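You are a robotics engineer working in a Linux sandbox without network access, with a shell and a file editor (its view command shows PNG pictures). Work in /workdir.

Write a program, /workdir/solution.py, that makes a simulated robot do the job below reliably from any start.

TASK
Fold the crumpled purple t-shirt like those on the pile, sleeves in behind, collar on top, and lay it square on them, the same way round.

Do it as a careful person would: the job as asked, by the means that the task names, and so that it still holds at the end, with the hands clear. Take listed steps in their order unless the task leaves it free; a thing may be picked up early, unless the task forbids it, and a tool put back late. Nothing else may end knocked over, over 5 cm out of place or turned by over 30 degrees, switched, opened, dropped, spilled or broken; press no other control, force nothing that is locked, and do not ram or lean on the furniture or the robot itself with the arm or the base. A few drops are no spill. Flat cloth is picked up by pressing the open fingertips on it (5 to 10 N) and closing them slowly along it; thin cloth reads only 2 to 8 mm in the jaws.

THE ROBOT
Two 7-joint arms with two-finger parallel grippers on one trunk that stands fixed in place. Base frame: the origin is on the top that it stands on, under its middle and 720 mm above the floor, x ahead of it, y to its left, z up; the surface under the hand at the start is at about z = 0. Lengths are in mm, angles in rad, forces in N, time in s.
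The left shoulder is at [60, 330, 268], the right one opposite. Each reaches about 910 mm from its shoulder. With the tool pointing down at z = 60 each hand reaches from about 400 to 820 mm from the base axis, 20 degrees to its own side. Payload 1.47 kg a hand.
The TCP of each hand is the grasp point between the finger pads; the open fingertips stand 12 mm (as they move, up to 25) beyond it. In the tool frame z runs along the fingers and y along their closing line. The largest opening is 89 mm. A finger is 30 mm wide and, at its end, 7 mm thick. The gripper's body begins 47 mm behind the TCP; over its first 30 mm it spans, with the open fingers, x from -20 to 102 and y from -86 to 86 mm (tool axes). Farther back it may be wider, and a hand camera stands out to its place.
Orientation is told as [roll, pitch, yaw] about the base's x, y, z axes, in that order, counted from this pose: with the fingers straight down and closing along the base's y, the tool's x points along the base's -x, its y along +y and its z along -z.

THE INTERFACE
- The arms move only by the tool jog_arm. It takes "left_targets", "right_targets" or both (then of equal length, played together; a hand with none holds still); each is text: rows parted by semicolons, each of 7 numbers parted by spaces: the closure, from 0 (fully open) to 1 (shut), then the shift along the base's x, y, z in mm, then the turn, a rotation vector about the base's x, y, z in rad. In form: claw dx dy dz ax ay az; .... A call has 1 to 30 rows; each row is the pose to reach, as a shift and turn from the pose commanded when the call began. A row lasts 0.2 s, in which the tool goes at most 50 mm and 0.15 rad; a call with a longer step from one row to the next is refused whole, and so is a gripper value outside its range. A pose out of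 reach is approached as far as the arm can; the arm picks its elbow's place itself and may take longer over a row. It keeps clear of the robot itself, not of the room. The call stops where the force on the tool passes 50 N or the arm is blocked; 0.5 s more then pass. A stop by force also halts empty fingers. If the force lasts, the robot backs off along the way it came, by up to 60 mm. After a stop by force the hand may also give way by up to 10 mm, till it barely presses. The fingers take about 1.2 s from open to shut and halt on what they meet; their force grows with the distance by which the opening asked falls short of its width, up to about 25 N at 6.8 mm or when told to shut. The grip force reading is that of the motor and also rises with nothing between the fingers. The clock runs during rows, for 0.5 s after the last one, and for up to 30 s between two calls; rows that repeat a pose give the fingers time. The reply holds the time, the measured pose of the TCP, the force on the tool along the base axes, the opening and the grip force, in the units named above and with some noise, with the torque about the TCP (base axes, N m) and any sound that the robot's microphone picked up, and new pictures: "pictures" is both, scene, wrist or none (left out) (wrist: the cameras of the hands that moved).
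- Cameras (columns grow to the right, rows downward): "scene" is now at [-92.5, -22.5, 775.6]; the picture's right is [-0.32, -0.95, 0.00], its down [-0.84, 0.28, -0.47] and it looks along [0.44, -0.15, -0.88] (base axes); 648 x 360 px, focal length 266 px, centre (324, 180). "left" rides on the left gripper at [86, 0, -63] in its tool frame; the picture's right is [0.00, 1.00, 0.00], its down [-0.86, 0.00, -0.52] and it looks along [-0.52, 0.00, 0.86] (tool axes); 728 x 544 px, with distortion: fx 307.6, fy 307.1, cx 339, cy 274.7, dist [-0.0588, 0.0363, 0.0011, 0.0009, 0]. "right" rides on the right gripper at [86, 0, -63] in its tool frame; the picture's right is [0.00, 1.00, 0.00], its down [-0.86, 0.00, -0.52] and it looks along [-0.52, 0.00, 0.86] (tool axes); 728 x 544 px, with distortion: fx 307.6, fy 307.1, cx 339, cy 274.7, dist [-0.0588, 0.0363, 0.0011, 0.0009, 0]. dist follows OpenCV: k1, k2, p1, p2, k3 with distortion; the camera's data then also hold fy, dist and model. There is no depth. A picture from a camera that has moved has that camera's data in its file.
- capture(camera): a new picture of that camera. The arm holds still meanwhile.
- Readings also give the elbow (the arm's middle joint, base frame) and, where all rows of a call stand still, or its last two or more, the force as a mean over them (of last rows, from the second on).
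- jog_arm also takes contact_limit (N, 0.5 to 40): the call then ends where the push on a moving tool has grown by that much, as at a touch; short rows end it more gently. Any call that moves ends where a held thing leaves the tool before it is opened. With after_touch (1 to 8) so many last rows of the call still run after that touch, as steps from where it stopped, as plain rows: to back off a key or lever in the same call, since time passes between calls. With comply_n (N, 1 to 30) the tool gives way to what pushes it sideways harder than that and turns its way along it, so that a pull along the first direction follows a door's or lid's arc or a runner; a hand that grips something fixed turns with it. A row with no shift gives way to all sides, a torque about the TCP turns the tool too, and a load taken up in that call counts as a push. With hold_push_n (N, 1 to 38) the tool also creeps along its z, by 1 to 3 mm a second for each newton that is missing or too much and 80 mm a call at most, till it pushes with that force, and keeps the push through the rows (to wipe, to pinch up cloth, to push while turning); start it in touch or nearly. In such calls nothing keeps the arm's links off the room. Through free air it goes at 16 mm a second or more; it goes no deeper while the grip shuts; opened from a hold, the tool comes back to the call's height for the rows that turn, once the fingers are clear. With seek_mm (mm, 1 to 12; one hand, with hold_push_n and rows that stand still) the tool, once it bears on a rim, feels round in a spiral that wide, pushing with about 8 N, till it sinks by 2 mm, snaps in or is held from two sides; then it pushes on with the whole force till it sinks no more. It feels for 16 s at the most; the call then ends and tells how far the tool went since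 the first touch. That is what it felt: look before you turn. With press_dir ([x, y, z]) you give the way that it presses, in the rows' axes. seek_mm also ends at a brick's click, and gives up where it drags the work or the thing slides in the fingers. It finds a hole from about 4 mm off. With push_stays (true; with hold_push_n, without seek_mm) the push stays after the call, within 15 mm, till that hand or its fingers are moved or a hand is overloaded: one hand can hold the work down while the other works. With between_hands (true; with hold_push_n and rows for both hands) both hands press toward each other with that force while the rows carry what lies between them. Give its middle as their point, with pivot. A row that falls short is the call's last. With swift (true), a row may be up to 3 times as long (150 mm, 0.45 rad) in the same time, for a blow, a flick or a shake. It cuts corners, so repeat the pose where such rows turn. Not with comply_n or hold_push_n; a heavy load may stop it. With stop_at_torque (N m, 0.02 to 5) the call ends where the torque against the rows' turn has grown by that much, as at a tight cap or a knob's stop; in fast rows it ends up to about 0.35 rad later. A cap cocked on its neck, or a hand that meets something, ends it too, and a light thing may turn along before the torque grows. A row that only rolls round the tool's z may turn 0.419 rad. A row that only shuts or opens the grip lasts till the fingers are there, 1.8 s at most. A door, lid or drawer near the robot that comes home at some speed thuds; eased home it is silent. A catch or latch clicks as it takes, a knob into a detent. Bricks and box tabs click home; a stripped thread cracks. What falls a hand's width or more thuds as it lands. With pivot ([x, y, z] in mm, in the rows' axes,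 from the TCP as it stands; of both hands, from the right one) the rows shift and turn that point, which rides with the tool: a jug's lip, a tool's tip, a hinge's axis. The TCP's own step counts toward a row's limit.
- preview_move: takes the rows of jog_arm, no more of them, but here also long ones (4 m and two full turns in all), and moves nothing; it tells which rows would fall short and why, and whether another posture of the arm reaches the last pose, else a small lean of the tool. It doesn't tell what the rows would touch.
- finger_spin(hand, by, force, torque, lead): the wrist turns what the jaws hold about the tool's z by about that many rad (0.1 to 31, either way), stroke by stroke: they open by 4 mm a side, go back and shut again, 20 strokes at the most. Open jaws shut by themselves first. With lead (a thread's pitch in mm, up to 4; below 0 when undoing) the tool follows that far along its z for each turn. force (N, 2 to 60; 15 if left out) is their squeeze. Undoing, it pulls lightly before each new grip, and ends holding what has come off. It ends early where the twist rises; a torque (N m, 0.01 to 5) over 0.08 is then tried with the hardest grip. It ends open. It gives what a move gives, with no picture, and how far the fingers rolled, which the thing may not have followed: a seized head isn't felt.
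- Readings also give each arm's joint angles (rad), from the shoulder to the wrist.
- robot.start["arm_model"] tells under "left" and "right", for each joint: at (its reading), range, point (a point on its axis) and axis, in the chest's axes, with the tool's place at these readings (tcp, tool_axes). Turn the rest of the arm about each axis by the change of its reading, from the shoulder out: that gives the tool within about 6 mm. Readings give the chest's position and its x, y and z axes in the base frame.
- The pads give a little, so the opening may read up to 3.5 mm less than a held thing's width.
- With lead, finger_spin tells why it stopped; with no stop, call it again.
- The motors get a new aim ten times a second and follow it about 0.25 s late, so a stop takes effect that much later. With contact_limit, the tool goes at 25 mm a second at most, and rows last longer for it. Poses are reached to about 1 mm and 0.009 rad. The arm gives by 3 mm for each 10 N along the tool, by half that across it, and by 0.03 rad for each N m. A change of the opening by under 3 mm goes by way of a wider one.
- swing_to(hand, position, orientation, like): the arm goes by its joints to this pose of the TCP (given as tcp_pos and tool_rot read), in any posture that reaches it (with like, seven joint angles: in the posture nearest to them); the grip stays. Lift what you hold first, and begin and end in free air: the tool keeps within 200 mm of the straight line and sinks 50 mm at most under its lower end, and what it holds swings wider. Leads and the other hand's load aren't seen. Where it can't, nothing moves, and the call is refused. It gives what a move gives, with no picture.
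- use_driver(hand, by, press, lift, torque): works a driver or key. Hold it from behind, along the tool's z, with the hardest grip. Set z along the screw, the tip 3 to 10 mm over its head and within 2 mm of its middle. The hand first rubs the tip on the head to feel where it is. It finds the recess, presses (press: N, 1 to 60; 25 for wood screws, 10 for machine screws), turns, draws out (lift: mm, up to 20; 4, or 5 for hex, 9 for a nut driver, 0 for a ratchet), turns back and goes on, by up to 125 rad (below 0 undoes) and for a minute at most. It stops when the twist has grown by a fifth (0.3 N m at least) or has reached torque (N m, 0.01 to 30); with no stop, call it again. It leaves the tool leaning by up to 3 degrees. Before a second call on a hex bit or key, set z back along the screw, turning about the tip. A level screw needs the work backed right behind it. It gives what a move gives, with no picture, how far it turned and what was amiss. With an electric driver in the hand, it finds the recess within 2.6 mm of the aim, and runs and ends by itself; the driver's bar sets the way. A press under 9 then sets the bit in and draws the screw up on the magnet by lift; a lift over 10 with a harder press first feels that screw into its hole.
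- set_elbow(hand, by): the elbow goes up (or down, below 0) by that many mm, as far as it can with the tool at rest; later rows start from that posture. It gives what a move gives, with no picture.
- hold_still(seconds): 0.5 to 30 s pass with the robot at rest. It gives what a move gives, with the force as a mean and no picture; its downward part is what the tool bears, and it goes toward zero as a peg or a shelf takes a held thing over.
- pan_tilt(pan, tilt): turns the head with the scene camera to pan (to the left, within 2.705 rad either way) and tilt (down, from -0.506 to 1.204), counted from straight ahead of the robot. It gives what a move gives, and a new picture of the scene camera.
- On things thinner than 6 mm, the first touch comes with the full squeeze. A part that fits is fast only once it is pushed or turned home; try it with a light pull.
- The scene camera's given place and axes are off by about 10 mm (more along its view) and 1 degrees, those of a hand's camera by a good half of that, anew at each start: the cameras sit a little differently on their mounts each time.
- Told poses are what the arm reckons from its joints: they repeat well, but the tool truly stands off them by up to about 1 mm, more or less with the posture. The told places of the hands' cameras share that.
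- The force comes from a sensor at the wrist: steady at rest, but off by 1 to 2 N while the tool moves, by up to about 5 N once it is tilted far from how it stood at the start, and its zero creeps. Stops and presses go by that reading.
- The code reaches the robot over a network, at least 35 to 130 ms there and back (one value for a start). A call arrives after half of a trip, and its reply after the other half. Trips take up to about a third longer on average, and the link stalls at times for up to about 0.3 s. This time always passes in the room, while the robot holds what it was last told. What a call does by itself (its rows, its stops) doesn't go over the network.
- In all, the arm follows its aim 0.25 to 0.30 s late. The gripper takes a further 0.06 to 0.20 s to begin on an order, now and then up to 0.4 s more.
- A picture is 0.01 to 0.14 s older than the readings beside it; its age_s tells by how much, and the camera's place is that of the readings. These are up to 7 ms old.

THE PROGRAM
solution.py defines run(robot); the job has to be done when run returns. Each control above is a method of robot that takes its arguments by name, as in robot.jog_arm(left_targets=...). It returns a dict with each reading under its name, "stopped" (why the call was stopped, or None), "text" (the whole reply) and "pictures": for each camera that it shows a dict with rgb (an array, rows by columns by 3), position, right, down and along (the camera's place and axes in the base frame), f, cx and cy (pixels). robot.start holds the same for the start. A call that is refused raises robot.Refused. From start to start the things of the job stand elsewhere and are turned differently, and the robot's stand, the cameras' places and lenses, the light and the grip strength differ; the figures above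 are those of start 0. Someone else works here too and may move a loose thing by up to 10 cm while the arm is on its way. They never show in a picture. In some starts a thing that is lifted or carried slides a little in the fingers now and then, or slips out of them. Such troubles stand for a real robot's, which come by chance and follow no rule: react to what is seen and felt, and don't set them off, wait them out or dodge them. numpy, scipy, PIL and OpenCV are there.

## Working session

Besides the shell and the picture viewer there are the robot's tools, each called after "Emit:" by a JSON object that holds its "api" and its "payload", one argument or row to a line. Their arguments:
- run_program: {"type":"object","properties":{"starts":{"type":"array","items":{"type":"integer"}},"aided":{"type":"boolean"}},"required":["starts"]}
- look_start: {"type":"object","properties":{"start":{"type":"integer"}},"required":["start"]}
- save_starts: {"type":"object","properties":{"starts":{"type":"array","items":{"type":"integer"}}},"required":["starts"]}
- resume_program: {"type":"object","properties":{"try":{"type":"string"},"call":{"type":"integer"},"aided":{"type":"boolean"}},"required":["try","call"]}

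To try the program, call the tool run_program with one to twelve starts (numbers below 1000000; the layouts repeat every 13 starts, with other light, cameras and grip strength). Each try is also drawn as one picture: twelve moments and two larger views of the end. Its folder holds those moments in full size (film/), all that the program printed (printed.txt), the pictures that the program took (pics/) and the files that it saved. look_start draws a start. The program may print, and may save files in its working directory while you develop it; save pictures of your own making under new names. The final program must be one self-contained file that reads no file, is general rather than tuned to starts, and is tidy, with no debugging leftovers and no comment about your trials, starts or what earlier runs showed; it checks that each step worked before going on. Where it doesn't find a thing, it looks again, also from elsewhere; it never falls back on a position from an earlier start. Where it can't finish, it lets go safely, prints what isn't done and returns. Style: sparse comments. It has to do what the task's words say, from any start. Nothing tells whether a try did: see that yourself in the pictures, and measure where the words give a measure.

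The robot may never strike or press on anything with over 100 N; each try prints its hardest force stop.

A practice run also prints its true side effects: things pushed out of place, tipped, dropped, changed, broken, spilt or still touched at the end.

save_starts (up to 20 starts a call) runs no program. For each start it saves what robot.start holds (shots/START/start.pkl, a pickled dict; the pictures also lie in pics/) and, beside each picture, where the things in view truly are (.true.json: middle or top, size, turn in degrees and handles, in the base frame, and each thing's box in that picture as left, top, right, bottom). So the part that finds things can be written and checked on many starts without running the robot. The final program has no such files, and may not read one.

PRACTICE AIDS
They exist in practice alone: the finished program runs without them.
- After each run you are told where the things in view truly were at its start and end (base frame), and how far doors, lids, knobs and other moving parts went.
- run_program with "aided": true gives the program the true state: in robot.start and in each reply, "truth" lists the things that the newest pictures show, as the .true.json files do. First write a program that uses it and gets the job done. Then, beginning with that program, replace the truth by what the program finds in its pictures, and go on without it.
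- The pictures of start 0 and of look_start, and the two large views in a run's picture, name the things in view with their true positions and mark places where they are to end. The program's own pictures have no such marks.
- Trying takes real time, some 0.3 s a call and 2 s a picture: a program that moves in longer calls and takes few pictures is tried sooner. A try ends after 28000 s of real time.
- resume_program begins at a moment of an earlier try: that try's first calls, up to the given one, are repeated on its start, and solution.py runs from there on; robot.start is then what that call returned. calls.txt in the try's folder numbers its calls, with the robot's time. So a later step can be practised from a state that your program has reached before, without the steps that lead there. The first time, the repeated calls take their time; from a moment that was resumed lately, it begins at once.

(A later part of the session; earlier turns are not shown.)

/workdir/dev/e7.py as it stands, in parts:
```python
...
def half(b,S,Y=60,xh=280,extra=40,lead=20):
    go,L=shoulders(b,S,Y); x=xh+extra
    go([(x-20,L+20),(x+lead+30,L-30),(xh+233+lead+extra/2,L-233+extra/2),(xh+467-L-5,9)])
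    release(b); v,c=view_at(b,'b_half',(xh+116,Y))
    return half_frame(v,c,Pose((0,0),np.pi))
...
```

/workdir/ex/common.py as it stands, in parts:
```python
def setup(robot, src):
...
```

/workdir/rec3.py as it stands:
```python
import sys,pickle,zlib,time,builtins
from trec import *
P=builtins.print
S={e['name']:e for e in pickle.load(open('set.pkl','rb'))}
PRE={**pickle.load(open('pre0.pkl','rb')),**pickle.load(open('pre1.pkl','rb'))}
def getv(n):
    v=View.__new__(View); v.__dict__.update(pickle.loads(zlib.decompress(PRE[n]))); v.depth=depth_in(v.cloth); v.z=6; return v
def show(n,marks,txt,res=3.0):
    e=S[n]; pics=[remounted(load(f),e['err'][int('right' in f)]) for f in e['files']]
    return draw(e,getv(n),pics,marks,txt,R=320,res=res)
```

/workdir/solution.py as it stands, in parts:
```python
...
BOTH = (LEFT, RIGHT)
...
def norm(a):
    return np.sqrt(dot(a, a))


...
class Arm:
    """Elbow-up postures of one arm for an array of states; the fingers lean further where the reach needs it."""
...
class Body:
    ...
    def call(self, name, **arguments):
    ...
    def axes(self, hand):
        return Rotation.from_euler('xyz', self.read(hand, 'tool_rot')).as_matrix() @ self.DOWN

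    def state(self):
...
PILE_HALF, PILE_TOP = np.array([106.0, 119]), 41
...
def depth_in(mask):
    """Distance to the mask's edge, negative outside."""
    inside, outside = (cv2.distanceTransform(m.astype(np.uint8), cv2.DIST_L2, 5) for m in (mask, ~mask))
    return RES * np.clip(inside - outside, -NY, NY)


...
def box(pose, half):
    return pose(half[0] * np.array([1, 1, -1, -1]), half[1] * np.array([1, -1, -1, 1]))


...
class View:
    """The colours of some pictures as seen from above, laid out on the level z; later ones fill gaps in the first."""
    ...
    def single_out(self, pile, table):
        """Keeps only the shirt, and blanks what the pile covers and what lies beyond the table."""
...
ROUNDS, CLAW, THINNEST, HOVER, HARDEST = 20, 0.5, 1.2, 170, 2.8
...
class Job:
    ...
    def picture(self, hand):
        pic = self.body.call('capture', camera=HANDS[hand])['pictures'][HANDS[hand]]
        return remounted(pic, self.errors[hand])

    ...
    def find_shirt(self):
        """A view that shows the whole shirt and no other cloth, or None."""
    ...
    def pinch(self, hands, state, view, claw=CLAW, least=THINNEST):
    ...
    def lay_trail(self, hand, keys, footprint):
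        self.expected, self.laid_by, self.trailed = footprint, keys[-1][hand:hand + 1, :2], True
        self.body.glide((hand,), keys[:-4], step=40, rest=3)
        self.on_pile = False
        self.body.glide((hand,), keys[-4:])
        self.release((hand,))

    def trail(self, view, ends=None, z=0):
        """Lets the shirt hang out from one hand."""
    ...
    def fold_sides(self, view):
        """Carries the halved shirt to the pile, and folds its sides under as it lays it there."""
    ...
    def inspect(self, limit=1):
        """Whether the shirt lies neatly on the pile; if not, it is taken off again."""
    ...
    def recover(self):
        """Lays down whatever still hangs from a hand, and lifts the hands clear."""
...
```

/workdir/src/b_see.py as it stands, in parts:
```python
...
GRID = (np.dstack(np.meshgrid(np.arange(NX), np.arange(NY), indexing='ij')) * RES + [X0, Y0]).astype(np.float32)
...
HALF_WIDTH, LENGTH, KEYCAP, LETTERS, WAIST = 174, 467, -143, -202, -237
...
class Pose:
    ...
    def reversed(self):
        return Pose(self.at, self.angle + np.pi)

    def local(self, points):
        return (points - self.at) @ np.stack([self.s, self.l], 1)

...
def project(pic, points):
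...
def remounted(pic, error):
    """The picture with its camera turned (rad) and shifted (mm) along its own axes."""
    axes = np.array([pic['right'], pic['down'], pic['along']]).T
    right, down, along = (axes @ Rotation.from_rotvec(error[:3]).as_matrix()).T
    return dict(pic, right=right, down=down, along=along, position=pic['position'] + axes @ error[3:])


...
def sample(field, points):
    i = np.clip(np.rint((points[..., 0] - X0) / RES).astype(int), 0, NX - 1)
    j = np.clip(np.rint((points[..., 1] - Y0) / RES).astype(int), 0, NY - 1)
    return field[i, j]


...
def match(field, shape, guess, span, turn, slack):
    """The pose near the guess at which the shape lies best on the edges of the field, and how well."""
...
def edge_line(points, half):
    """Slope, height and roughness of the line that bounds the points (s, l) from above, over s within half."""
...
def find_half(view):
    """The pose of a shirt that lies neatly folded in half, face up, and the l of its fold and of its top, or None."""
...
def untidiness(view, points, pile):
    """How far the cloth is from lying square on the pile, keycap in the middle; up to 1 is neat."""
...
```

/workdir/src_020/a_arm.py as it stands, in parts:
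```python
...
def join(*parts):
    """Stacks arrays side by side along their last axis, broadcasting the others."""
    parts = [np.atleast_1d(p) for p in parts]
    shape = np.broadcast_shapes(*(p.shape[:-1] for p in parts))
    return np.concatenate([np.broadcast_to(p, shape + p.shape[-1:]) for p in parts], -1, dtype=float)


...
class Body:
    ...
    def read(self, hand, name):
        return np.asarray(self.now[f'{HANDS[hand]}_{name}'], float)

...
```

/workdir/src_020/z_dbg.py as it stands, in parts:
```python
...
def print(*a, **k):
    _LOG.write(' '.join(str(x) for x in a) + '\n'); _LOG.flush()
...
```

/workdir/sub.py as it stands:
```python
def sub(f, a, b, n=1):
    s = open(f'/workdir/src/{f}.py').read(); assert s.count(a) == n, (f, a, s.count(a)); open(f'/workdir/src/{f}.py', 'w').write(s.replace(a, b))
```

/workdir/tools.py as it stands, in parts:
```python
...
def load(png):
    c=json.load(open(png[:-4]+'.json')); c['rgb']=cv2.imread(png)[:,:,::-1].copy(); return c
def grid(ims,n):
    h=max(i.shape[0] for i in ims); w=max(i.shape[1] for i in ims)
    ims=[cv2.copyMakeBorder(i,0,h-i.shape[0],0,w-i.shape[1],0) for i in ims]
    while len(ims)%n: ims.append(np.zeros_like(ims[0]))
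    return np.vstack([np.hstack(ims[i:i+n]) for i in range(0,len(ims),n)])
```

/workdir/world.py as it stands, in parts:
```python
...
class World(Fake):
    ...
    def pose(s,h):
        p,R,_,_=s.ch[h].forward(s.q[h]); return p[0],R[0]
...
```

```bash
cd /workdir && cat ex.sh ex/common.py ex/e2.py; ls ex; grep -n -B12 -A12 '^side ' runs/021_start60/log.txt | grep -v 'truth\|taken' | cut -c1-150 | sed -n 1,45p; head -5 runs/021_start60/calls.txt; cat v/pre.log
```

```text
cat src/a_arm.py src/b_see.py src/c_plan.py src/d_job.py src/z_dbg.py ex/common.py ex/$1.py > solution.py; python -c "import ast;ast.parse(open(\"solution.py\").read())"

def setup(robot, src):
    import re
    job = Job(robot)
    T = open(f'/workdir/runs/{src}/log.txt').read()
    m = re.search(r'mount_errors \[\[(.*?)\]\n \[(.*?)\]\]', T)
    job.errors = np.array([[float(x) for x in g.split()] for g in m.groups()]) / [57, 57, 57, 1, 1, 1]
    t = [t for t in robot.start['truth'] if t['name'].startswith('folded') and t['centre'][2] > 20]
    t = (t[0]['centre'], t[0]['yaw']) if t else [(eval(a), float(b)) for a, b in re.findall(r'   truth pile (\[.*\]) (.*)', T) if eval(a)[2] > 20][0]
    job.pile = Pose(t[0][:2], np.radians(t[1] + 90))
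    k = int(src.split('start')[1]) % 13
    job.table = hull_mask(np.load(f'/workdir/v/table{0 if k == 6 else k}.npy'))
    job.things = np.any([norm(GRID - at) < r for at, r in zip((*SHOULDERS[:, :2], 0), (64, 64, 52))], 0)
    print('mount_errors', job.errors * [57, 57, 57, 1, 1, 1])
    return job

def stereo(job, label):
    hand, state = viewpoint(box(job.pile, PILE_HALF), PILE_TOP, 300)
    job.body.travel(state)
    ns = []
    for d in ((0, 0), (-60, 50), (-60, -50)):
        s = state.copy(); s[hand, :2] += d
        if d != (0, 0): job.body.glide((hand,), [s], step=45)
        job.picture(hand)
    top = [t['top_z'] for t in SPY.truth if t['name'] == 'purple t-shirt']
    print('STEREO', label, top)

def old_view(job, src, name):
    import json
    f = f'/workdir/runs/{src}/pics/{name}'
    c = json.load(open(f + '.json')); c['rgb'] = cv2.imread(f + '.png')[:, :, ::-1].copy()
    return View([remounted(c, job.errors[int('right' in name)])], 6).single_out(job.pile, job.table)

_work = Job.work
def _pat(self, s, l, claw=0.7):
    spot, cameras = self.pile(s, l), np.arange(12) * np.pi / 6
    hand, state = min(((h, one(h, spot, PILE_TOP + 30, c)) for h in BOTH for c in cameras), key=lambda choice: effort(choice[:1], choice[1:]))
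    self.body.travel(raised(state, 120))
    self.body.glide((hand,), [raised(state, 45), state], claw, step=25)
    self.body.grip((hand,), [claw] * 8, hold_push_n=5)
    self.body.glide((hand,), [raised(state, 120)], step=45)
def work(self):
    _work(self)
    print('FINISHED', self.body.now['time'])
    if self.body.now['time'] > 480: return
    stereo(self, 'base')
    for s in (1, -1): _pat(self, s * 85, -10)
    stereo(self, 'middles')
    for s in (1, -1): _pat(self, s * 92, -102)
    stereo(self, 'corners')
    self.inspect(9)
Job.work = work
common.py
e1.py
e2.py
182-#105 swing_to real 4 t=245.4 L [339.5, 429.9, 355.3] g31.2 F[-0.2, 0.3, 0.0] q3=-0.01 q7=-0.33 R [341.5, -8.9, 406.7] g31.2 F[0.3, 0.3, -0.5] q3=0
186-VIEW find_shirt 237.0 245.4 1
187-half -239.9681662191674 4.651905074548662 4.495112441432113 0.010460104185495034 -177.60160800748613 175.34664806686075 -213.69467537756822 218.55
188-#107 swing_to real 2 t=248.6 L [339.5, 429.9, 355.3] g31.2 F[-0.2, 0.3, -0.1] q3=-0.01 q7=-0.33 R [425.9, -6.6, 347.9] g31.2 F[0.3, -0.2, 0.1] q3=
189-#108 swing_to real 2 t=251.6 L [339.5, 429.9, 355.3] g31.2 F[0.0, 0.3, 0.1] q3=-0.01 q7=-0.33 R [516.0, -24.4, 288.1] g31.2 F[-0.7, -0.8, -0.5] q3
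194:side -48.0 [21.01 11.56 21.03 10.64  4.33 11.17  6.3  11.2  20.27  9.47 20.57  9.85  1.08 10.57  1.33 10.48]
195-#110 swing_to real 1 t=253.4 L [339.5, 429.8, 355.3] g31.2 F[-0.3, 0.1, 0.0] q3=-0.01 q7=-0.33 R [308.6, -35.3, 241.8] g31.2 F[-0.6, -0.2, -0.1] q
196-#111 swing_to real 2 t=254.8 L [339.4, 429.7, 355.3] g31.2 F[-0.1, 0.1, -0.1] q3=-0.01 q7=-0.33 R [150.0, -124.3, 194.9] g31.2 F[-0.4, -0.4, 0.0] 
197-#112 swing_to real 2 t=256.3 L [466.2, 211.3, 275.0] g31.2 F[-0.6, 0.3, 0.4] q3=0.01 q7=0.30 R [150.4, -124.1, 195.1] g31.2 F[-0.4, -0.5, -0.1] q3
198-#113 swing_to real 1 t=257.8 L [398.8, -99.9, 194.2] g31.2 F[-0.7, 0.1, 0.1] q3=0.02 q7=0.87 R [150.2, -124.3, 195.0] g31.2 F[-0.4, -0.6, -0.2] q3
203-#115 jog_arm real 5 t=259.8 L [365.5, -102.8, 29.5] g53.7 F[-0.8, 0.3, 1.1] q3=0.06 q7=0.83 R [185.6, -120.5, 29.9] g53.7 F[0.5, -0.7, 3.0] q3=0.0
204-#116 jog_arm real 43 t=263.4 L [366.5, -103.1, 30.6] g5.9 F[-0.5, -0.3, 5.5] q3=0.06 q7=0.83 R [185.8, -119.5, 31.2] g4.4 F[0.3, -0.3, 7.1] q3=0.0
205-a pinch caught too little cloth
206-#117 jog_arm real 19 t=265.2 L [366.7, -103.2, 30.8] g31.2 F[-0.6, 0.5, 2.5] q3=0.06 q7=0.83 R [185.8, -119.5, 31.2] g4.4 F[0.2, -0.4, 7.0] q3=0.0
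--
217-VIEW find_shirt 270.6 278.5 1
218-half -242.2666675676228 7.30855862809633 0.7946047337229203 -0.01814632841571928 -154.72692695237035 180.51937736258822 -185.49796449092034 231.21
219-#125 swing_to real 2 t=280.9 L [403.1, 232.4, 330.3] g31.2 F[-0.6, 0.4, 0.1] q3=-0.01 q7=-1.24 R [340.4, -430.2, 355.4] g31.7 F[-0.3, -0.1, 0.0] q
220-#126 swing_to real 2 t=282.9 L [339.9, 430.0, 355.5] g31.2 F[0.0, 0.0, -0.1] q3=-0.02 q7=-0.34 R [340.4, -430.2, 355.4] g31.7 F[-0.1, -0.4, 0.1] q
221-#127 swing_to real 2 t=284.8 L [339.6, 430.4, 355.4] g31.2 F[-0.2, 0.2, -0.1] q3=-0.02 q7=-0.34 R [485.2, -275.8, 322.1] g31.7 F[0.1, -0.6, -0.2] 
222-#128 swing_to real 2 t=286.9 L [339.6, 430.4, 355.4] g31.2 F[-0.3, 0.2, 0.0] q3=-0.02 q7=-0.34 R [525.4, -15.7, 288.4] g31.7 F[-0.2, -1.5, -0.9] q
227:side -65.61588184561145 [21.35 11.86 21.55 11.4   2.45 11.68  4.02 11.73 20.2   9.59 20.58 10.26  1.36 11.6   2.37 11.58]
228-#130 swing_to real 2 t=288.8 L [339.7, 430.1, 355.4] g31.2 F[-0.5, 0.2, 0.1] q3=-0.02 q7=-0.34 R [327.2, -47.3, 242.0] g31.7 F[-0.4, -0.9, 0.0] q3
229-#131 swing_to real 1 t=290.3 L [339.7, 430.0, 355.4] g31.2 F[-0.3, 0.2, 0.0] q3=-0.02 q7=-0.34 R [171.5, -139.2, 194.6] g31.7 F[-0.4, -0.7, -0.5] 
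230-#132 swing_to real 2 t=291.9 L [474.6, 207.3, 274.9] g31.2 F[-0.6, -0.2, 0.1] q3=0.06 q7=0.30 R [171.9, -139.2, 194.8] g31.7 F[-0.4, -0.8, -0.4] q
231-#133 swing_to real 2 t=293.4 L [405.5, -117.0, 193.8] g31.2 F[-0.4, 0.4, 0.4] q3=0.02 q7=0.87 R [171.7, -139.3, 194.8] g31.7 F[-0.3, -0.6, -0.2] q
236-#135 jog_arm real 6 t=295.4 L [372.1, -118.6, 29.4] g53.2 F[-0.2, -0.2, 0.4] q3=0.06 q7=0.83 R [206.7, -135.4, 31.1] g53.9 F[0.1, -0.1, 5.0] q3=0.
237-#136 jog_arm real 37 t=298.2 L [372.6, -119.6, 30.1] g7.9 F[-1.7, 1.3, 7.3] q3=0.06 q7=0.84 R [206.7, -135.3, 33.7] g7.3 F[0.8, -1.0, 6.3] q3=0.04
238-#137 jog_arm real 82 t=304.7 L [657.7, -16.9, 456.1] g7.7 F[1.2, 0.3, 0.3] q3=-0.12 q7=1.04 R [552.1, -146.0, 462.7] g6.8 F[-0.6, 0.1, -0.5] q3=-1
239-#138 jog_arm real 70 t=309.9 L [695.4, -51.7, 79.0] g7.3 F[0.3, 0.5, 0.7] q3=-0.05 q7=0.87 R [584.4, -174.0, 80.7] g6.8 F[-1.5, 1.1, 2.8] q3=-0.83
1 1.9 s swing_to
2 3.9 s swing_to
3 7.8 s swing_to
4 8.9 s pan_tilt
5 10.8 s pan_tilt
405
runs/013_start103 mismatch 0 5
runs/013_start116 mismatch 0 5
runs/013_start12 mismatch 0 3
runs/013_start20 mismatch 0 4
runs/013_start25 mismatch 0 5
runs/013_start38 mismatch 0 5
runs/013_start51 mismatch 0 5
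runs/013_start64 mismatch 0 4
runs/013_start7 mismatch 0 4
runs/013_start77 mismatch 0 1
runs/013_start90 mismatch 0 2
557
```

```bash
cd /workdir && python pinches.py v/a.png 021 60,47,020:34,019:21,016:8 fold_sides 300 1.27 x
```

```text
6
```

View /workdir/v/a.png

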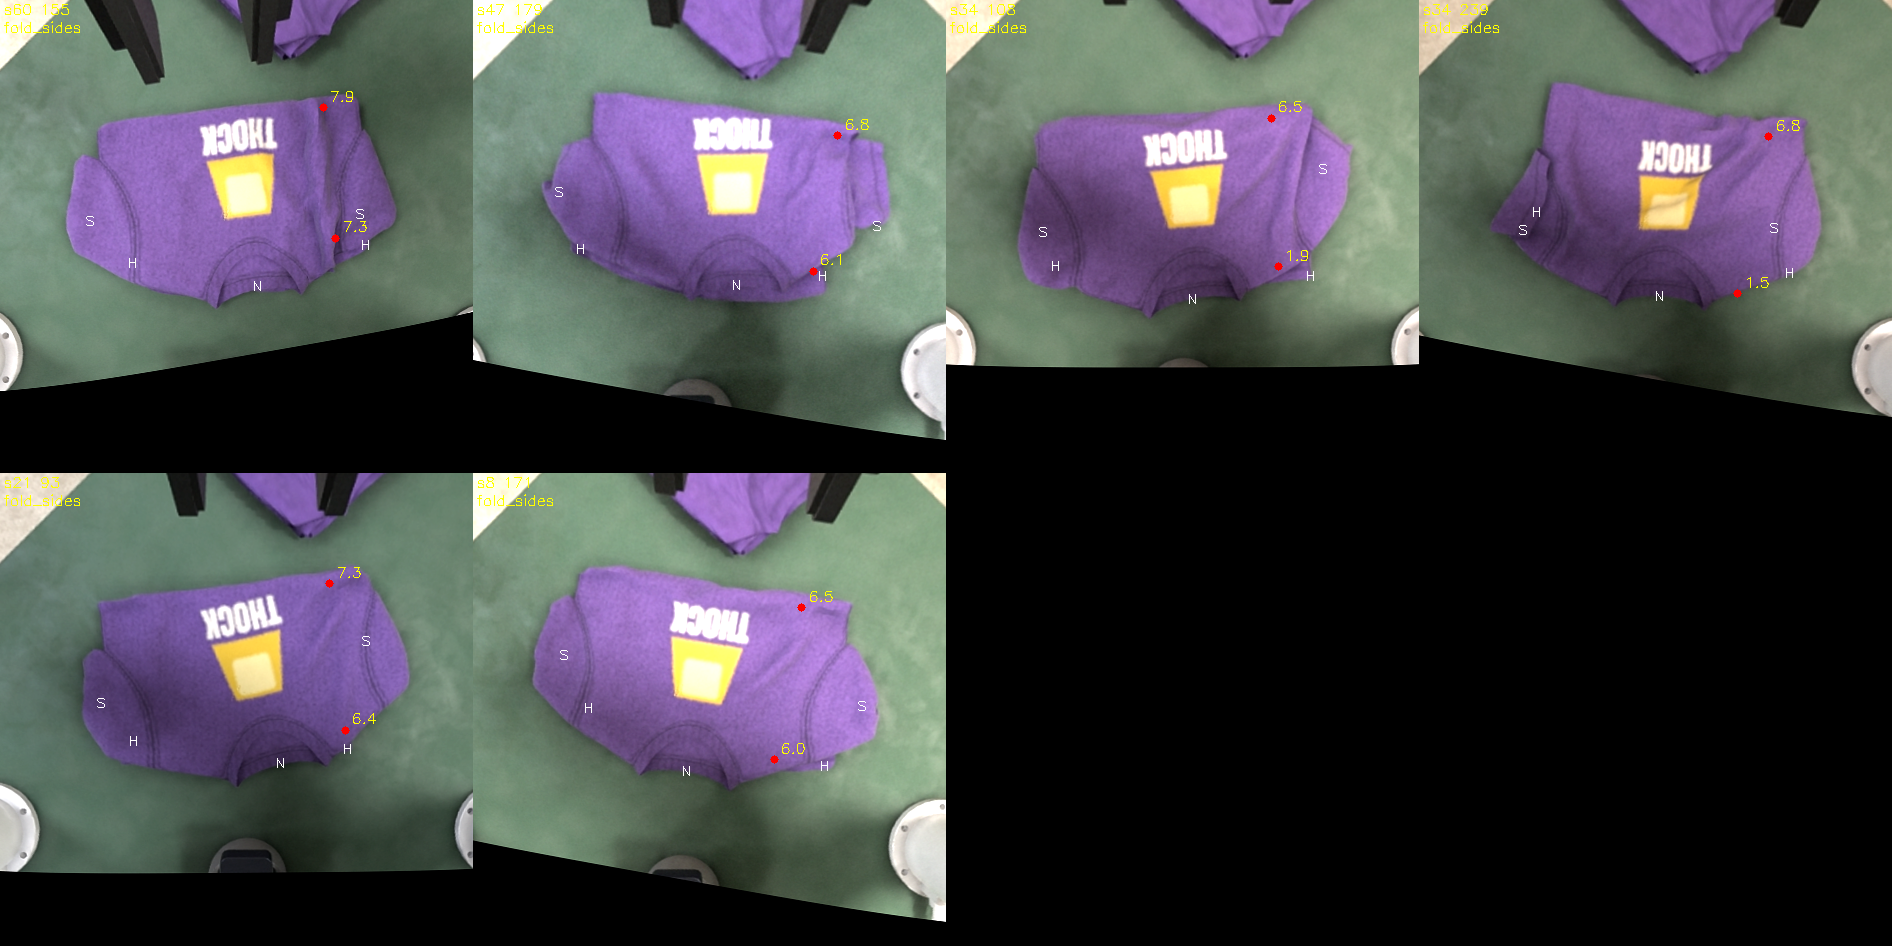

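```bash
cd /workdir && cat > ext.py <<'E'
import glob,re,sys,numpy as np
for d in sorted(glob.glob('runs/0*_start*')):
    if d[5:8] not in sys.argv[1:]: continue
    L=open(d+'/log.txt').read().split('\n'); t=None
    for l in L:
        m=re.match(r'   truth pile (\[.*\]) (.*)',l)
        if m and eval(m.group(1))[2]>20: pile=(np.array(eval(m.group(1))[:2]),np.radians(float(m.group(2))))
        if l.startswith('   truth {'): t=eval(l[9:])
        if l.startswith('inspect') and t:
            R=np.array([[np.cos(pile[1]),-np.sin(pile[1])],[np.sin(pile[1]),np.cos(pile[1])]])
            f=lambda p:((np.array(p)[...,:2]-pile[0])@R).round().astype(int).tolist()
            print(d[5:].replace('_start','s').ljust(8),'C',f(t['corners']),'N',f(t['neck']),'z',t['top_z'],'own',f(t['own_corners']),np.round([float(x) for x in re.findall(r'-?\d+\.\d*',re.sub(r'\[\[.*|\[\(.*','',l))]).astype(int).tolist())
E
python ext.py 021 | uniq | cut -c1-220; grep -h 'truth {' runs/021_start39/log.txt | tail -1; python - <<'E'
import json,glob
f=sorted(glob.glob('/workdir/shots/0/pics/*.true.json'))[0]
print(open(f).read()[:1800])
E
```

```text
021s39   C [[100, -116], [111, 118], [-92, 126], [-91, -117]] N [12, 109] z 76.0 own [[-1, 102], [96, 96], [-22, 0], [22, 9]] [-107, -127, 116, 124]
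021s39   C [[102, -117], [111, 118], [-92, 126], [-94, -117]] N [12, 109] z 72.0 own [[-1, 102], [96, 96], [-22, 0], [22, 9]] [-107, -127, 116, 124]
021s39   C [[102, -117], [111, 118], [-92, 126], [-94, -117]] N [12, 109] z 72.0 own [[-1, 102], [96, 96], [-22, 0], [22, 9]] [-107, -125, 118, 124]
021s40   C [[99, -116], [111, 123], [-85, 121], [-80, -121]] N [6, 109] z 78.0 own [[31, 93], [95, 117], [-20, 4], [14, 19]] [-98, -130, 110, 123]
021s40   C [[107, -109], [110, 123], [-86, 121], [-82, -120]] N [6, 108] z 74.0 own [[30, 93], [95, 117], [-20, 4], [14, 19]] [-98, -130, 112, 123]
021s40   C [[108, -109], [110, 123], [-85, 121], [-82, -121]] N [6, 108] z 74.0 own [[30, 93], [95, 117], [-20, 4], [14, 19]] [-98, -130, 112, 123]
021s44   C [[87, -120], [72, 131], [-93, 115], [-95, -115]] N [17, 120] z 86.0 own [[-32, 89], [32, 95], [-21, -10], [26, 42]] [-107, -126, 104, 132]
021s44   C [[87, -120], [72, 131], [-94, 115], [-100, -113]] N [16, 121] z 81.0 own [[-32, 89], [32, 95], [-21, -10], [26, 42]] [-109, -126, 104, 132]
021s44   C [[90, -119], [72, 131], [-95, 115], [-100, -114]] N [16, 121] z 75.0 own [[-32, 89], [32, 95], [-21, -10], [26, 42]] [-109, -123, 106, 132]
021s46   C [[109, 104], [-107, 122], [-91, -114], [103, -122]] N [12, 124] z 76.0 own [[-41, 93], [65, 105], [-29, 16], [23, 45]] [-111, -124, 110, 131]
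021s46   C [[103, -123], [109, 102], [-108, 121], [-102, -106]] N [11, 123] z 71.0 own [[-42, 92], [65, 104], [-30, 15], [23, 45]] [-111, -124, 111, 125]
021s46   C [[103, -123], [109, 102], [-108, 121], [-102, -106]] N [10, 122] z 70.0 own [[-42, 92], [65, 104], [-30, 15], [23, 44]] [-111, -124, 112, 125]
021s47   C [[59, -127], [78, 118], [-104, 112], [-128, -107]] N [-1, 102] z 78.0 own [[-103, 101], [-57, 78], [-4, 37], [-37, -14]] [-127, -130, 96, 119]
021s47   C [[60, -127], [78, 118], [-104, 112], [-128, -107]] N [-1, 102] z 78.0 own [[-103, 102], [-57, 78], [-4, 37], [-37, -14]] [-127, -129, 96, 119]
021s47   C [[60, -127], [78, 118], [-104, 112], [-129, -107]] N [0, 101] z 78.0 own [[-103, 102], [-57, 78], [-4, 37], [-34, -14]] [-124, -129, 96, 119]
021s50   C [[106, 111], [-93, 120], [-105, -102], [96, -116]] N [2, 119] z 80.0 own [[-20, 103], [42, 114], [-33, 14], [20, 21]] [-115, -122, 106, 127]
021s50   C [[103, 114], [-95, 120], [-103, -108], [95, -117]] N [-2, 119] z 74.0 own [[-24, 102], [37, 113], [-36, 14], [17, 21]] [-110, -120, 111, 123]
021s50   C [[103, 114], [-95, 120], [-108, -103], [96, -118]] N [-2, 119] z 71.0 own [[-24, 102], [37, 113], [-36, 14], [17, 21]] [-112, -120, 111, 122]
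021s51   C [[98, -120], [107, 92], [-99, 124], [-72, -133]] N [11, 117] z 85.0 own [[27, 39], [82, 53], [-18, -16], [25, 37]] [-103, -146, 111, 126]
021s51   C [[107, 101], [-103, 124], [-102, -108], [108, -125]] N [7, 124] z 76.0 own [[15, 79], [90, 68], [11, -15], [23, 68]] [-112, -126, 117, 128]
021s51   C [[116, -116], [107, 100], [-104, 125], [-107, -107]] N [5, 124] z 75.0 own [[14, 79], [90, 68], [10, -15], [22, 68]] [-114, -124, 112, 126]
021s60   C [[109, 83], [-97, 91], [-120, -110], [65, -143]] N [21, 102] z 84.0 own [[-91, 79], [-6, 50], [-33, -5], [-81, 37]] [-119, -151, 105, 116]
021s60   C [[110, 81], [-97, 91], [-121, -111], [65, -143]] N [21, 101] z 83.0 own [[-91, 79], [-6, 49], [-33, -5], [-81, 37]] [-119, -153, 105, 115]
021s60   C [[110, 80], [-97, 91], [-121, -111], [65, -143]] N [21, 101] z 83.0 own [[-91, 79], [-6, 49], [-33, -5], [-81, 37]] [-119, -153, 106, 115]
021s60   C [[108, 81], [-97, 91], [-121, -111], [65, -143]] N [22, 100] z 83.0 own [[-91, 79], [-6, 49], [-33, -5], [-81, 37]] [-119, -152, 105, 115]
021s60   C [[108, 81], [-97, 91], [-121, -111], [65, -143]] N [21, 101] z 83.0 own [[-91, 79], [-6, 49], [-33, -5], [-81, 37]] [-119, -152, 105, 115]
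021s60   C [[105, 81], [-97, 91], [-121, -111], [65, -143]] N [22, 100] z 83.0 own [[-91, 79], [-6, 49], [-33, -5], [-81, 37]] [-118, -153, 103, 113]
021s68   C [[88, -97], [95, 117], [-108, 101], [-101, -116]] N [-9, 119] z 86.0 own [[-60, 106], [6, 85], [-24, 32], [32, 6]] [-114, -125, 109, 132]
021s68   C [[88, -99], [98, 116], [-105, 104], [-103, -117]] N [-6, 119] z 81.0 own [[-57, 106], [7, 85], [-23, 33], [32, 5]] [-112, -127, 111, 128]
021s68   C [[90, -98], [99, 116], [-106, 103], [-103, -117]] N [-6, 119] z 81.0 own [[-57, 106], [7, 85], [-23, 33], [32, 6]] [-111, -127, 110, 129]
   truth {'own_corners': [[352.0, 154.0, 43.0], [255.0, 158.0, 48.0], [371.0, 256.0, 56.0], [327.0, 247.0, 48.0]], 'neck': [339.0, 147.0, 51.0], 'lies_open': 0.3, 'top_z': 72.0, 'corners': [[245.0, 371.0, 56.0], [240.0, 136.0, 41.0], [443.0, 132.0, 45.0], [441.0, 375.0, 61.0]]}
{"time_s": 0.0, "things": [{"name": "purple t-shirt", "centre": [333.0, -56.0, 24.0], "corners": [[221.0, -68.0, 13.0], [379.0, -168.0, 2.0], [460.0, 7.0, 13.0], [291.0, 60.0, 4.0]], "top_z": 70.0, "own_corners": [[333.0, 13.0, 1.0], [332.0, -13.0, 2.0], [282.0, -81.0, 1.0], [453.0, 0.0, 1.0]], "lies_open": 0.2, "neck": [374.0, -110.0, 2.0], "box": [4, -23, 290, 192]}, {"name": "folded purple t-shirt", "centre": [349.0, 256.0, 31.0], "size": [215.0, 244.0, 21.0], "yaw": -179.0, "tilt": 0, "foot_top_z": [21.0, 41.0], "box": [372, -27, 693, 190]}, {"name": "folded purple t-shirt", "centre": [352.0, 258.0, 10.0], "size": [215.0, 244.0, 21.0], "yaw": 179.0, "tilt": 0, "foot_top_z": [-2.0, 22.0], "box": [496, 175, 573, 186]}]}
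```

```bash
cd /workdir && grep -n -B16 '^side ' runs/020_start34/log.txt | grep -v 'truth' | cut -c1-130 | sed -n 1,14p; sed -n 84,94p runs/020_start34/calls.txt; ls runs/020_start34/pics | sed -n 20,40p | tr '\n' ' '; cat v/pre.log | tail -2; ls -la pre*.pkl; cat sub.py
```

```text
140-#80 jog_arm real 8 t=195.0 L [327.5, 151.9, 84.8] g30.8 F[-0.1, -0.1, 0.1] q3=-0.25 q7=-0.82 R [352.6, -150.4, 83.9] g30.8 F[0
141-#81 jog_arm real 3 t=196.6 L [327.6, 151.6, 195.4] g30.8 F[0.5, -0.4, -0.4] q3=-0.20 q7=-0.81 R [352.3, -150.8, 195.2] g30.8 F
142-DID fold_half 165.7 196.6 
143-#82 swing_to real 2 t=198.7 L [339.8, 430.3, 355.6] g30.8 F[-0.1, -0.6, 0.2] q3=-0.02 q7=-0.34 R [352.4, -150.9, 195.0] g30.8 
144-#83 swing_to real 6 t=204.1 L [340.1, 429.9, 355.3] g30.8 F[0.2, -0.1, -0.2] q3=-0.02 q7=-0.34 R [335.7, -5.4, 402.1] g30.8 F[
145-   >> taken
148-VIEW find_shirt 196.6 204.1 1
149-half -248.59438873044596 7.619869787903146 2.7682784141748016 -178.28541442272672 189.7705655602206 -208.4808247377483 221.328
150-#85 swing_to real 3 t=207.3 L [340.2, 429.9, 355.3] g30.8 F[0.0, -0.4, -0.2] q3=-0.02 q7=-0.34 R [423.3, -3.8, 345.7] g30.8 F[
151-#86 swing_to real 3 t=210.3 L [340.2, 429.9, 355.3] g30.8 F[0.3, -0.2, -0.4] q3=-0.02 q7=-0.34 R [516.0, -23.6, 288.0] g30.8 F
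152-   >> taken
156:side [21.25 11.71 21.08 10.65  5.19 11.2   7.7  11.25 20.73  9.79 20.88 10.36  0.85 10.54  1.01 10.45]
--
334-DID fold_half 446.0 479.6 
84 204.2 s capture
85 207.3 s swing_to
86 210.3 s swing_to
87 210.3 s capture
88 212.2 s swing_to
89 213.6 s swing_to
90 215.3 s swing_to
91 217.5 s swing_to
92 217.6 s capture
93 219.7 s jog_arm
94 223.1 s jog_arm
021_right.png 023_right.json 023_right.png 026_right.json 026_right.png 030_right.json 030_right.png 033_right.json 033_right.png 049_right.json 049_right.png 056_left.json 056_left.png 072_right.json 072_right.png 078_left.json 078_left.png 092_right.json 092_right.png 097_left.json 097_left.png runs/013_start90 mismatch 0 2
557
-rw-r--r-- 1 agent agent 9081526 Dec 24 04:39 pre0.pkl
-rw-r--r-- 1 agent agent 9065007 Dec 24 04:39 pre1.pkl
def sub(f, a, b, n=1):
    s = open(f'/workdir/src/{f}.py').read(); assert s.count(a) == n, (f, a, s.count(a)); open(f'/workdir/src/{f}.py', 'w').write(s.replace(a, b))
```

```bash
cd /workdir && cp -r src src_021 && python - <<'E'
from sub import sub
sub('b_see','''def edge_line(points, half):
    """Slope, height and roughness of the line that bounds the points (s, l) from above, over s within half."""
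    across = np.linspace(-half, half, 15)
    tops = np.array([points[np.abs(points[:, 0] - s) < 4, 1].max(initial=-999) for s in across])
    slope = np.median((tops[7:] - tops[:8]) / half)
    height = np.median(tops - slope * across)
    return slope, height, np.sort(np.abs(tops - slope * across - height))[-3]
''','''def edge_line(view, pose, half):
    """Slope, height and roughness of the cloth's edge toward the pose's l, where it shows over s within half."""
    (s, l), across = pose.local(GRID[view.cloth]).T, np.linspace(-half, half, 15)
    tops = np.array([l[np.abs(s - a) < 4].max(initial=-999) for a in across])
    seen = ~sample(view.blind, pose(across, tops + 5))
    seen |= seen.sum() < 6
    slope, height = theilslopes(tops[seen], across[seen], method='joint')[:2]
    return slope, height, np.sort(np.abs(tops - slope * across - height) * seen)[-3]
''')
sub('a_arm','from scipy.spatial.transform import Rotation\n','from scipy.spatial.transform import Rotation\nfrom scipy.stats import theilslopes\n')
sub('b_see','edge_line(pose.reversed().local(points), 140)','edge_line(view, pose.reversed(), 140)')
sub('b_see','edge_line(local, 80)','edge_line(view, side, 80)')
sub('b_see','''def untidiness(view, points, pile):
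    """How far the cloth is from lying square on the pile, keycap in the middle; up to 1 is neat."""
    edges = []
''','''def untidiness(view, pile):
    """How far the cloth is from lying square on the pile, keycap in the middle; up to 1 is neat."""
    points, edges = GRID[view.cloth], []
''')
sub('d_job','untidiness(view, GRID[view.cloth], self.pile)','untidiness(view, self.pile)')
sub('b_see','(np.abs(edges) > HALF_WIDTH - 28).all()','(np.abs(edges) > 138).all()')
sub('b_see','-band.min(initial=0)) > HALF_WIDTH - 30)','-band.min(initial=0)) > 134)')
E
cat > half2.py <<'E'
from rec3 import *
import trec
ims=[]
def shade(n,pose,r=1.5):
    e=S[n]; pic=remounted(load(e['files'][0]),e['err'][int('right' in e['files'][0])])
    s,l=np.meshgrid(np.arange(-240,240,r),np.arange(30,-290,-r))
    return cv2.remap(pic['rgb'],project(pic,join(pose(s,l),10).astype(np.float32)),None,cv2.INTER_CUBIC)[:,:,::-1].copy()
for a in S:
    if a not in PRE or a[:2] not in ('19','20','21','16'): continue
    v=getv(a); log=[]; trec.print=lambda *x: log.append(np.round(x[1:],2).tolist())
    h=find_half(v)
    if h:
        im=shade(a,h[0]); im=np.clip(im*(170/np.median(im[60:160,80:240].max(2))),0,255).astype(np.uint8)
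        cv2.putText(im,a+' '+str(log[-1][2:4]),(3,12),0,0.45,(0,255,255),1); ims.append(im)
    elif S[a]['after']=='fold_half': P(a,log)
cv2.imwrite('v/a.png',grid(ims,6)); P(len(ims))
E
python half2.py
```

```text
16s0 124 [[-262.23, 8.16, 3.29, -0.0, -176.11, 180.3, -220.29, 243.88]]
16s11 91 [[-265.32, -0.06, 4.57, 0.09, -186.47, 169.03, -238.71, 213.46]]
16s12 127 [[-265.71, 7.2, 2.35, -0.01, -162.11, 170.33, -223.52, 218.66]]
16s4 142 [[-273.25, 3.82, 2.57, 0.03, -177.59, 180.87, -267.44, 219.57]]
16s4 185 [[-266.05, 9.74, 1.77, 0.01, -172.42, 190.59, -202.32, 219.03]]
16s5 127 [[-261.46, 3.78, 2.36, -0.0, -171.03, 180.72, -232.26, 225.55]]
16s8 114 [[-259.03, 6.51, 3.14, -0.03, -170.01, 184.2, -215.69, 214.24]]
16s9 119 [[-266.97, -0.71, 2.21, -0.02, -172.26, 183.3, -209.96, 219.93]]
20s26 111 [[-232.22, 20.49, 1.56, 0.06, -187.63, 216.27, -221.89, 249.1]]
20s29 148 [[-277.54, 6.12, 4.5, 0.16, -205.53, 166.13, -248.55, 194.12]]
20s29 186 [[-261.96, 6.18, 2.16, 0.01, -183.92, 182.03, -234.15, 243.51]]
21s47 112 [[-252.91, 3.42, 11.68, -0.04, -149.72, 173.67, -197.27, 231.79]]
47
```

View /workdir/v/a.png

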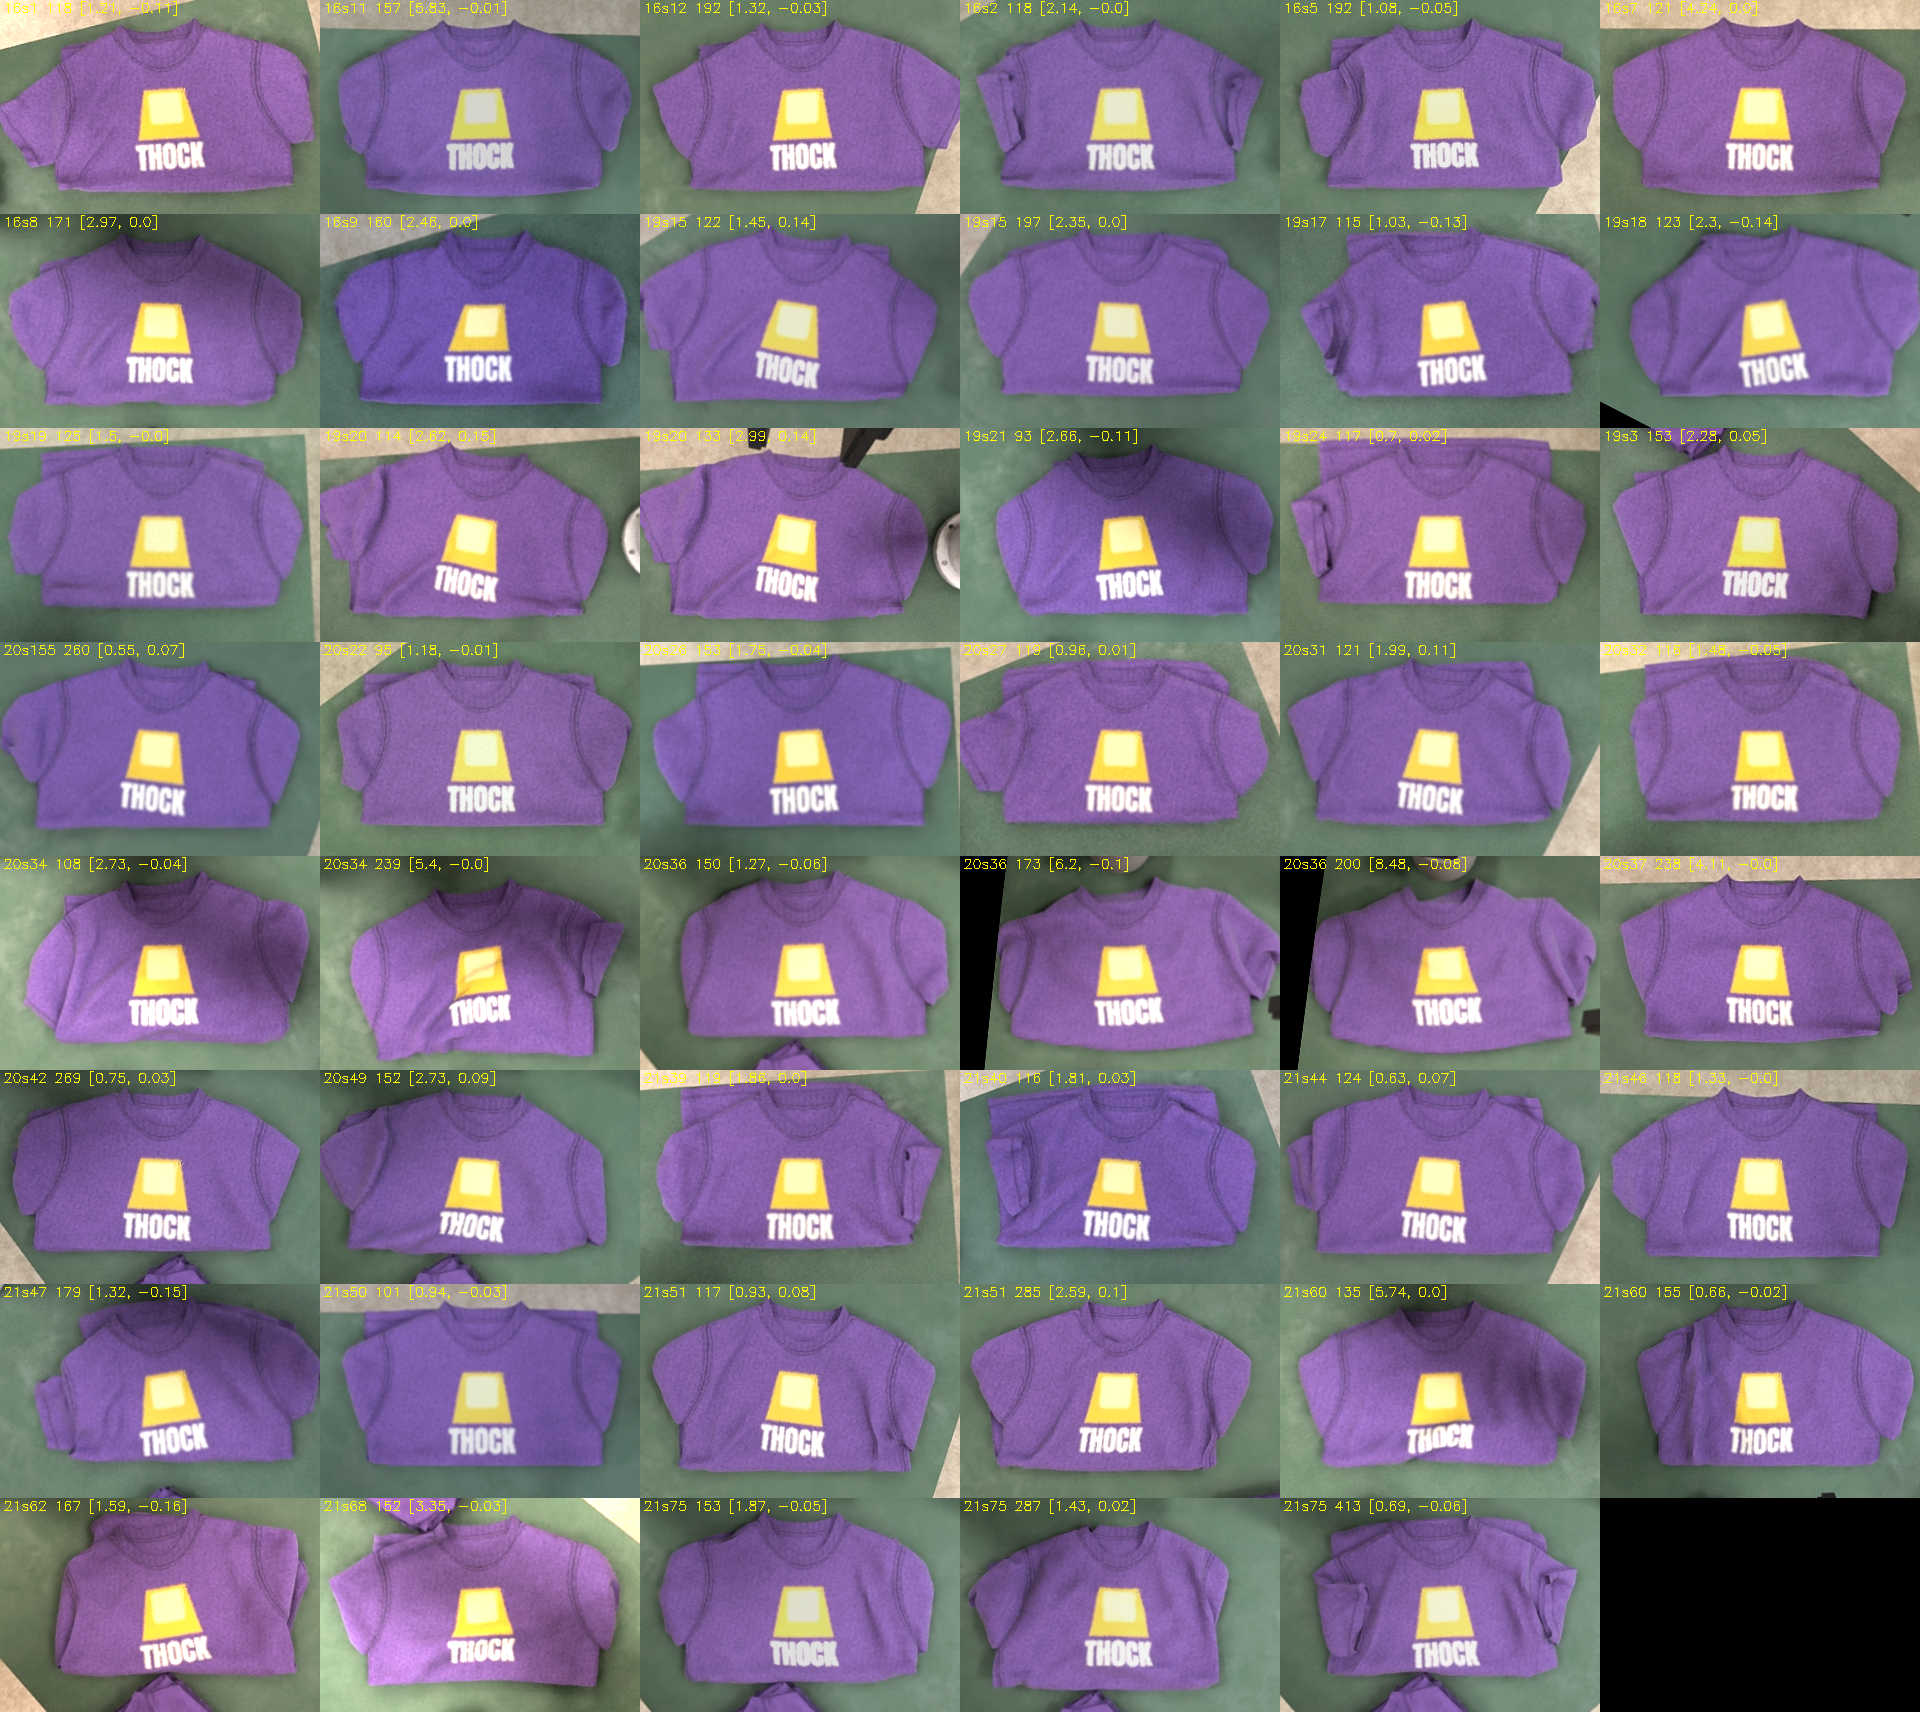

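```bash
cd /workdir && python - <<'E'
from sub import sub
sub('d_job','''        self.on_pile = self.trailed = self.missed = False
''','''        self.on_pile = self.missed = False
        self.spreads, self.trails_due = 0, 1
''')
sub('d_job','''        self.expected, self.laid_by, self.trailed = footprint, keys[-1][hand:hand + 1, :2], True
''','''        self.expected, self.laid_by = footprint, keys[-1][hand:hand + 1, :2]
''')
sub('d_job','''        """Lets the shirt hang out from one hand."""
''','''        """Lets the shirt hang out from one hand; what hung lowest before is likely a sleeve or a corner of the hem."""
''')
sub('d_job','''        ranks = np.arange(len(ends)) + self.trailed * self.rng.uniform(0, 2.5, len(ends))
        ranks += [9 * (len(self.laid_by) == 1 and self.was_held(end)) for end in ends]
        for rank, end in enumerate(ends[np.argsort(ranks)[:4]]):
''','''        ranks = np.arange(len(ends), dtype=float)
        if len(self.laid_by):
            hung = norm(ends[:, None] - np.linspace(self.laid_by[0], self.laid_by[-1], 9)).min(1)
            ranks = 9 * (hung < 60) - hung / 60
        ranks += self.rng.uniform(0, min(self.setbacks, 4), len(ends))
        order = np.argsort(ranks)[:4]
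        for rank, end in zip(ranks[order] - ranks.min(), ends[order]):
''')
sub('d_job','''                    plans.append((cost + 0.5 * rank, *plan))
            if plans and min(plan[0] for plan in plans) < 1.5 + 0.5 * rank:
''','''                    plans.append((cost + 0.5 * rank, *plan))
            if plans and min(plan[0] for plan in plans) < 1.5 + 0.5 * rank:
''')
sub('d_job','''        self.pinch((hand,), keys[0], view)
        self.lay_trail(hand, keys[1:], place)
        return True

    def was_held(self, end):
        return any(norm(end - other) < 60 for other in self.laid_by)
''','''        self.pinch((hand,), keys[0], view)
        self.lay_trail(hand, keys[1:], place)
        self.trails_due -= 1
        return True
''')
sub('d_job','''            if (sleeves or span > 340 and ends[0][1] > ends[1][1]) and not all(map(self.was_held, ends)):
''','''            far = span > (490 if self.trails_due > 0 else 400 + 40 * self.trails_due) and ends[0][1] > ends[1][1]
            if (sleeves or far) and not all(any(norm(end - held) < 60 for held in self.laid_by) for end in ends):
''')
sub('d_job','''        self.laid_by = keys[-1][:, :2]
        return True
''','''        self.setbacks += 1
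        self.laid_by, self.trails_due = keys[-1][:, :2], min(self.setbacks, 2)
        return True
''')
sub('d_job','self.spreads, self.trails_due = 0, 1','self.setbacks, self.trails_due = 0, 1')
sub('d_job','''                print(trouble)
                self.recover()
''','''                print(trouble)
                self.setbacks += 1
                self.recover()
''')
sub('d_job','''        corners = sorted(box(self.pile, PILE_HALF - 28), key=lambda corner: -sample(depth_in(self.table), corner))
        self.trail(view, corners, PILE_TOP + 8)
''','''        self.laid_by, self.trails_due = [], 2
        self.trail(view, [self.pile(s, l) for l in (-75, -20) for s in (65, -65)], PILE_TOP + 8)
''')
sub('d_job','''        self.expected, self.missed = None, False
        self.body.glide(BOTH, keys[1:4], step=34, rest=3)
''','''        self.expected, self.missed = None, False
        keys = [key + STIFF * join(fingers(keys[0]) - fingers(key), [0, 0, 0]) for key in keys]
        self.body.glide(BOTH, keys[1:4], step=34, rest=3)
''')
sub('d_job','''class Job:
''','''def fingers(state):
    return np.array([Arm(h, state[h]).axes[:, 2] for h in BOTH])


class Job:
''')
sub('d_job','''ROUNDS, CLAW, THINNEST, HOVER, HARDEST = 20, 0.5, 1.2, 170, 2.8
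''','''ROUNDS, CLAW, THINNEST, HOVER, HARDEST = 24, 0.5, 1.2, 170, 2.8
STIFF = 25  # So far, in mm, four layers of cloth go on along leaning fingers before they hang.
''')
E
cat > ex/e3.py <<'E'

def work(self):
    global STIFF
    STIFF = EX_STIFF
    job = setup(self.body.robot, EX_SRC)
    glide = job.body.glide
    def spy(hands, keys, *a, **k):
        if k.get('step') == 34:
            job.body.call('pan_tilt', pan=0.0, tilt=0.6)
        r = glide(hands, keys, *a, **k)
        if k.get('step') == 34:
            job.body.call('capture', camera='scene')
        return r
    job.body.glide = spy
    view = View([job.picture(EX_HAND)], 6).single_out(job.pile, job.table)
    print('VIEW find_shirt 0 0 1')
    print('DID fold_sides' if job.fold_sides(view) else 'no')
    job.inspect(EX_LIMIT)
    if not job.on_pile:
        job.trail(job.find_shirt()); job.find_shirt()
Job.work = work
E
sh ex.sh e3; echo "EX_STIFF, EX_SRC, EX_HAND, EX_LIMIT = 0, '020_start34', 1, 9" >> solution.py
```

```text
(no output)
```

Emit:
{"api": "resume_program", "payload": {
  "try": "020_start34",
  "call": 84,
  "aided": true
}}

```text
start 34: the program ran to its end; ended at 232 s after 12 calls; force stops 1, the hardest at 50 N; side effects: merch tee is still touched; picture: runs/022_start34/film.png
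truly, at the start (base frame, mm): purple t-shirt middle [308.0, -290.0, 24.0], its own corners (two of the hem, then the upper outer ends) [[345.0, -232.0, 1.0], [330.0, -253.0, 2.0], [252.0, -284.0, 1.0], [439.0, -306.0, 1.0]], the middle of its top edge [314.0, -357.0, 2.0], 20% lying open; folded purple t-shirt middle [569.0, -66.0, 31.0], turned 136.0 degrees; folded purple t-shirt middle [573.0, -67.0, 10.0], turned 134.0 degrees
truly, at the end (base frame, mm): purple t-shirt middle [283.0, -85.0, 17.0], its own corners (two of the hem, then the upper outer ends) [[167.0, -191.0, 11.0], [170.0, 137.0, 2.0], [177.0, -61.0, 7.0], [396.0, -193.0, 1.0]], the middle of its top edge [320.0, -226.0, 4.0], 38% lying open; folded purple t-shirt middle [569.0, -66.0, 31.0], turned 136.0 degrees; folded purple t-shirt middle [573.0, -67.0, 10.0], turned 134.0 degrees
```

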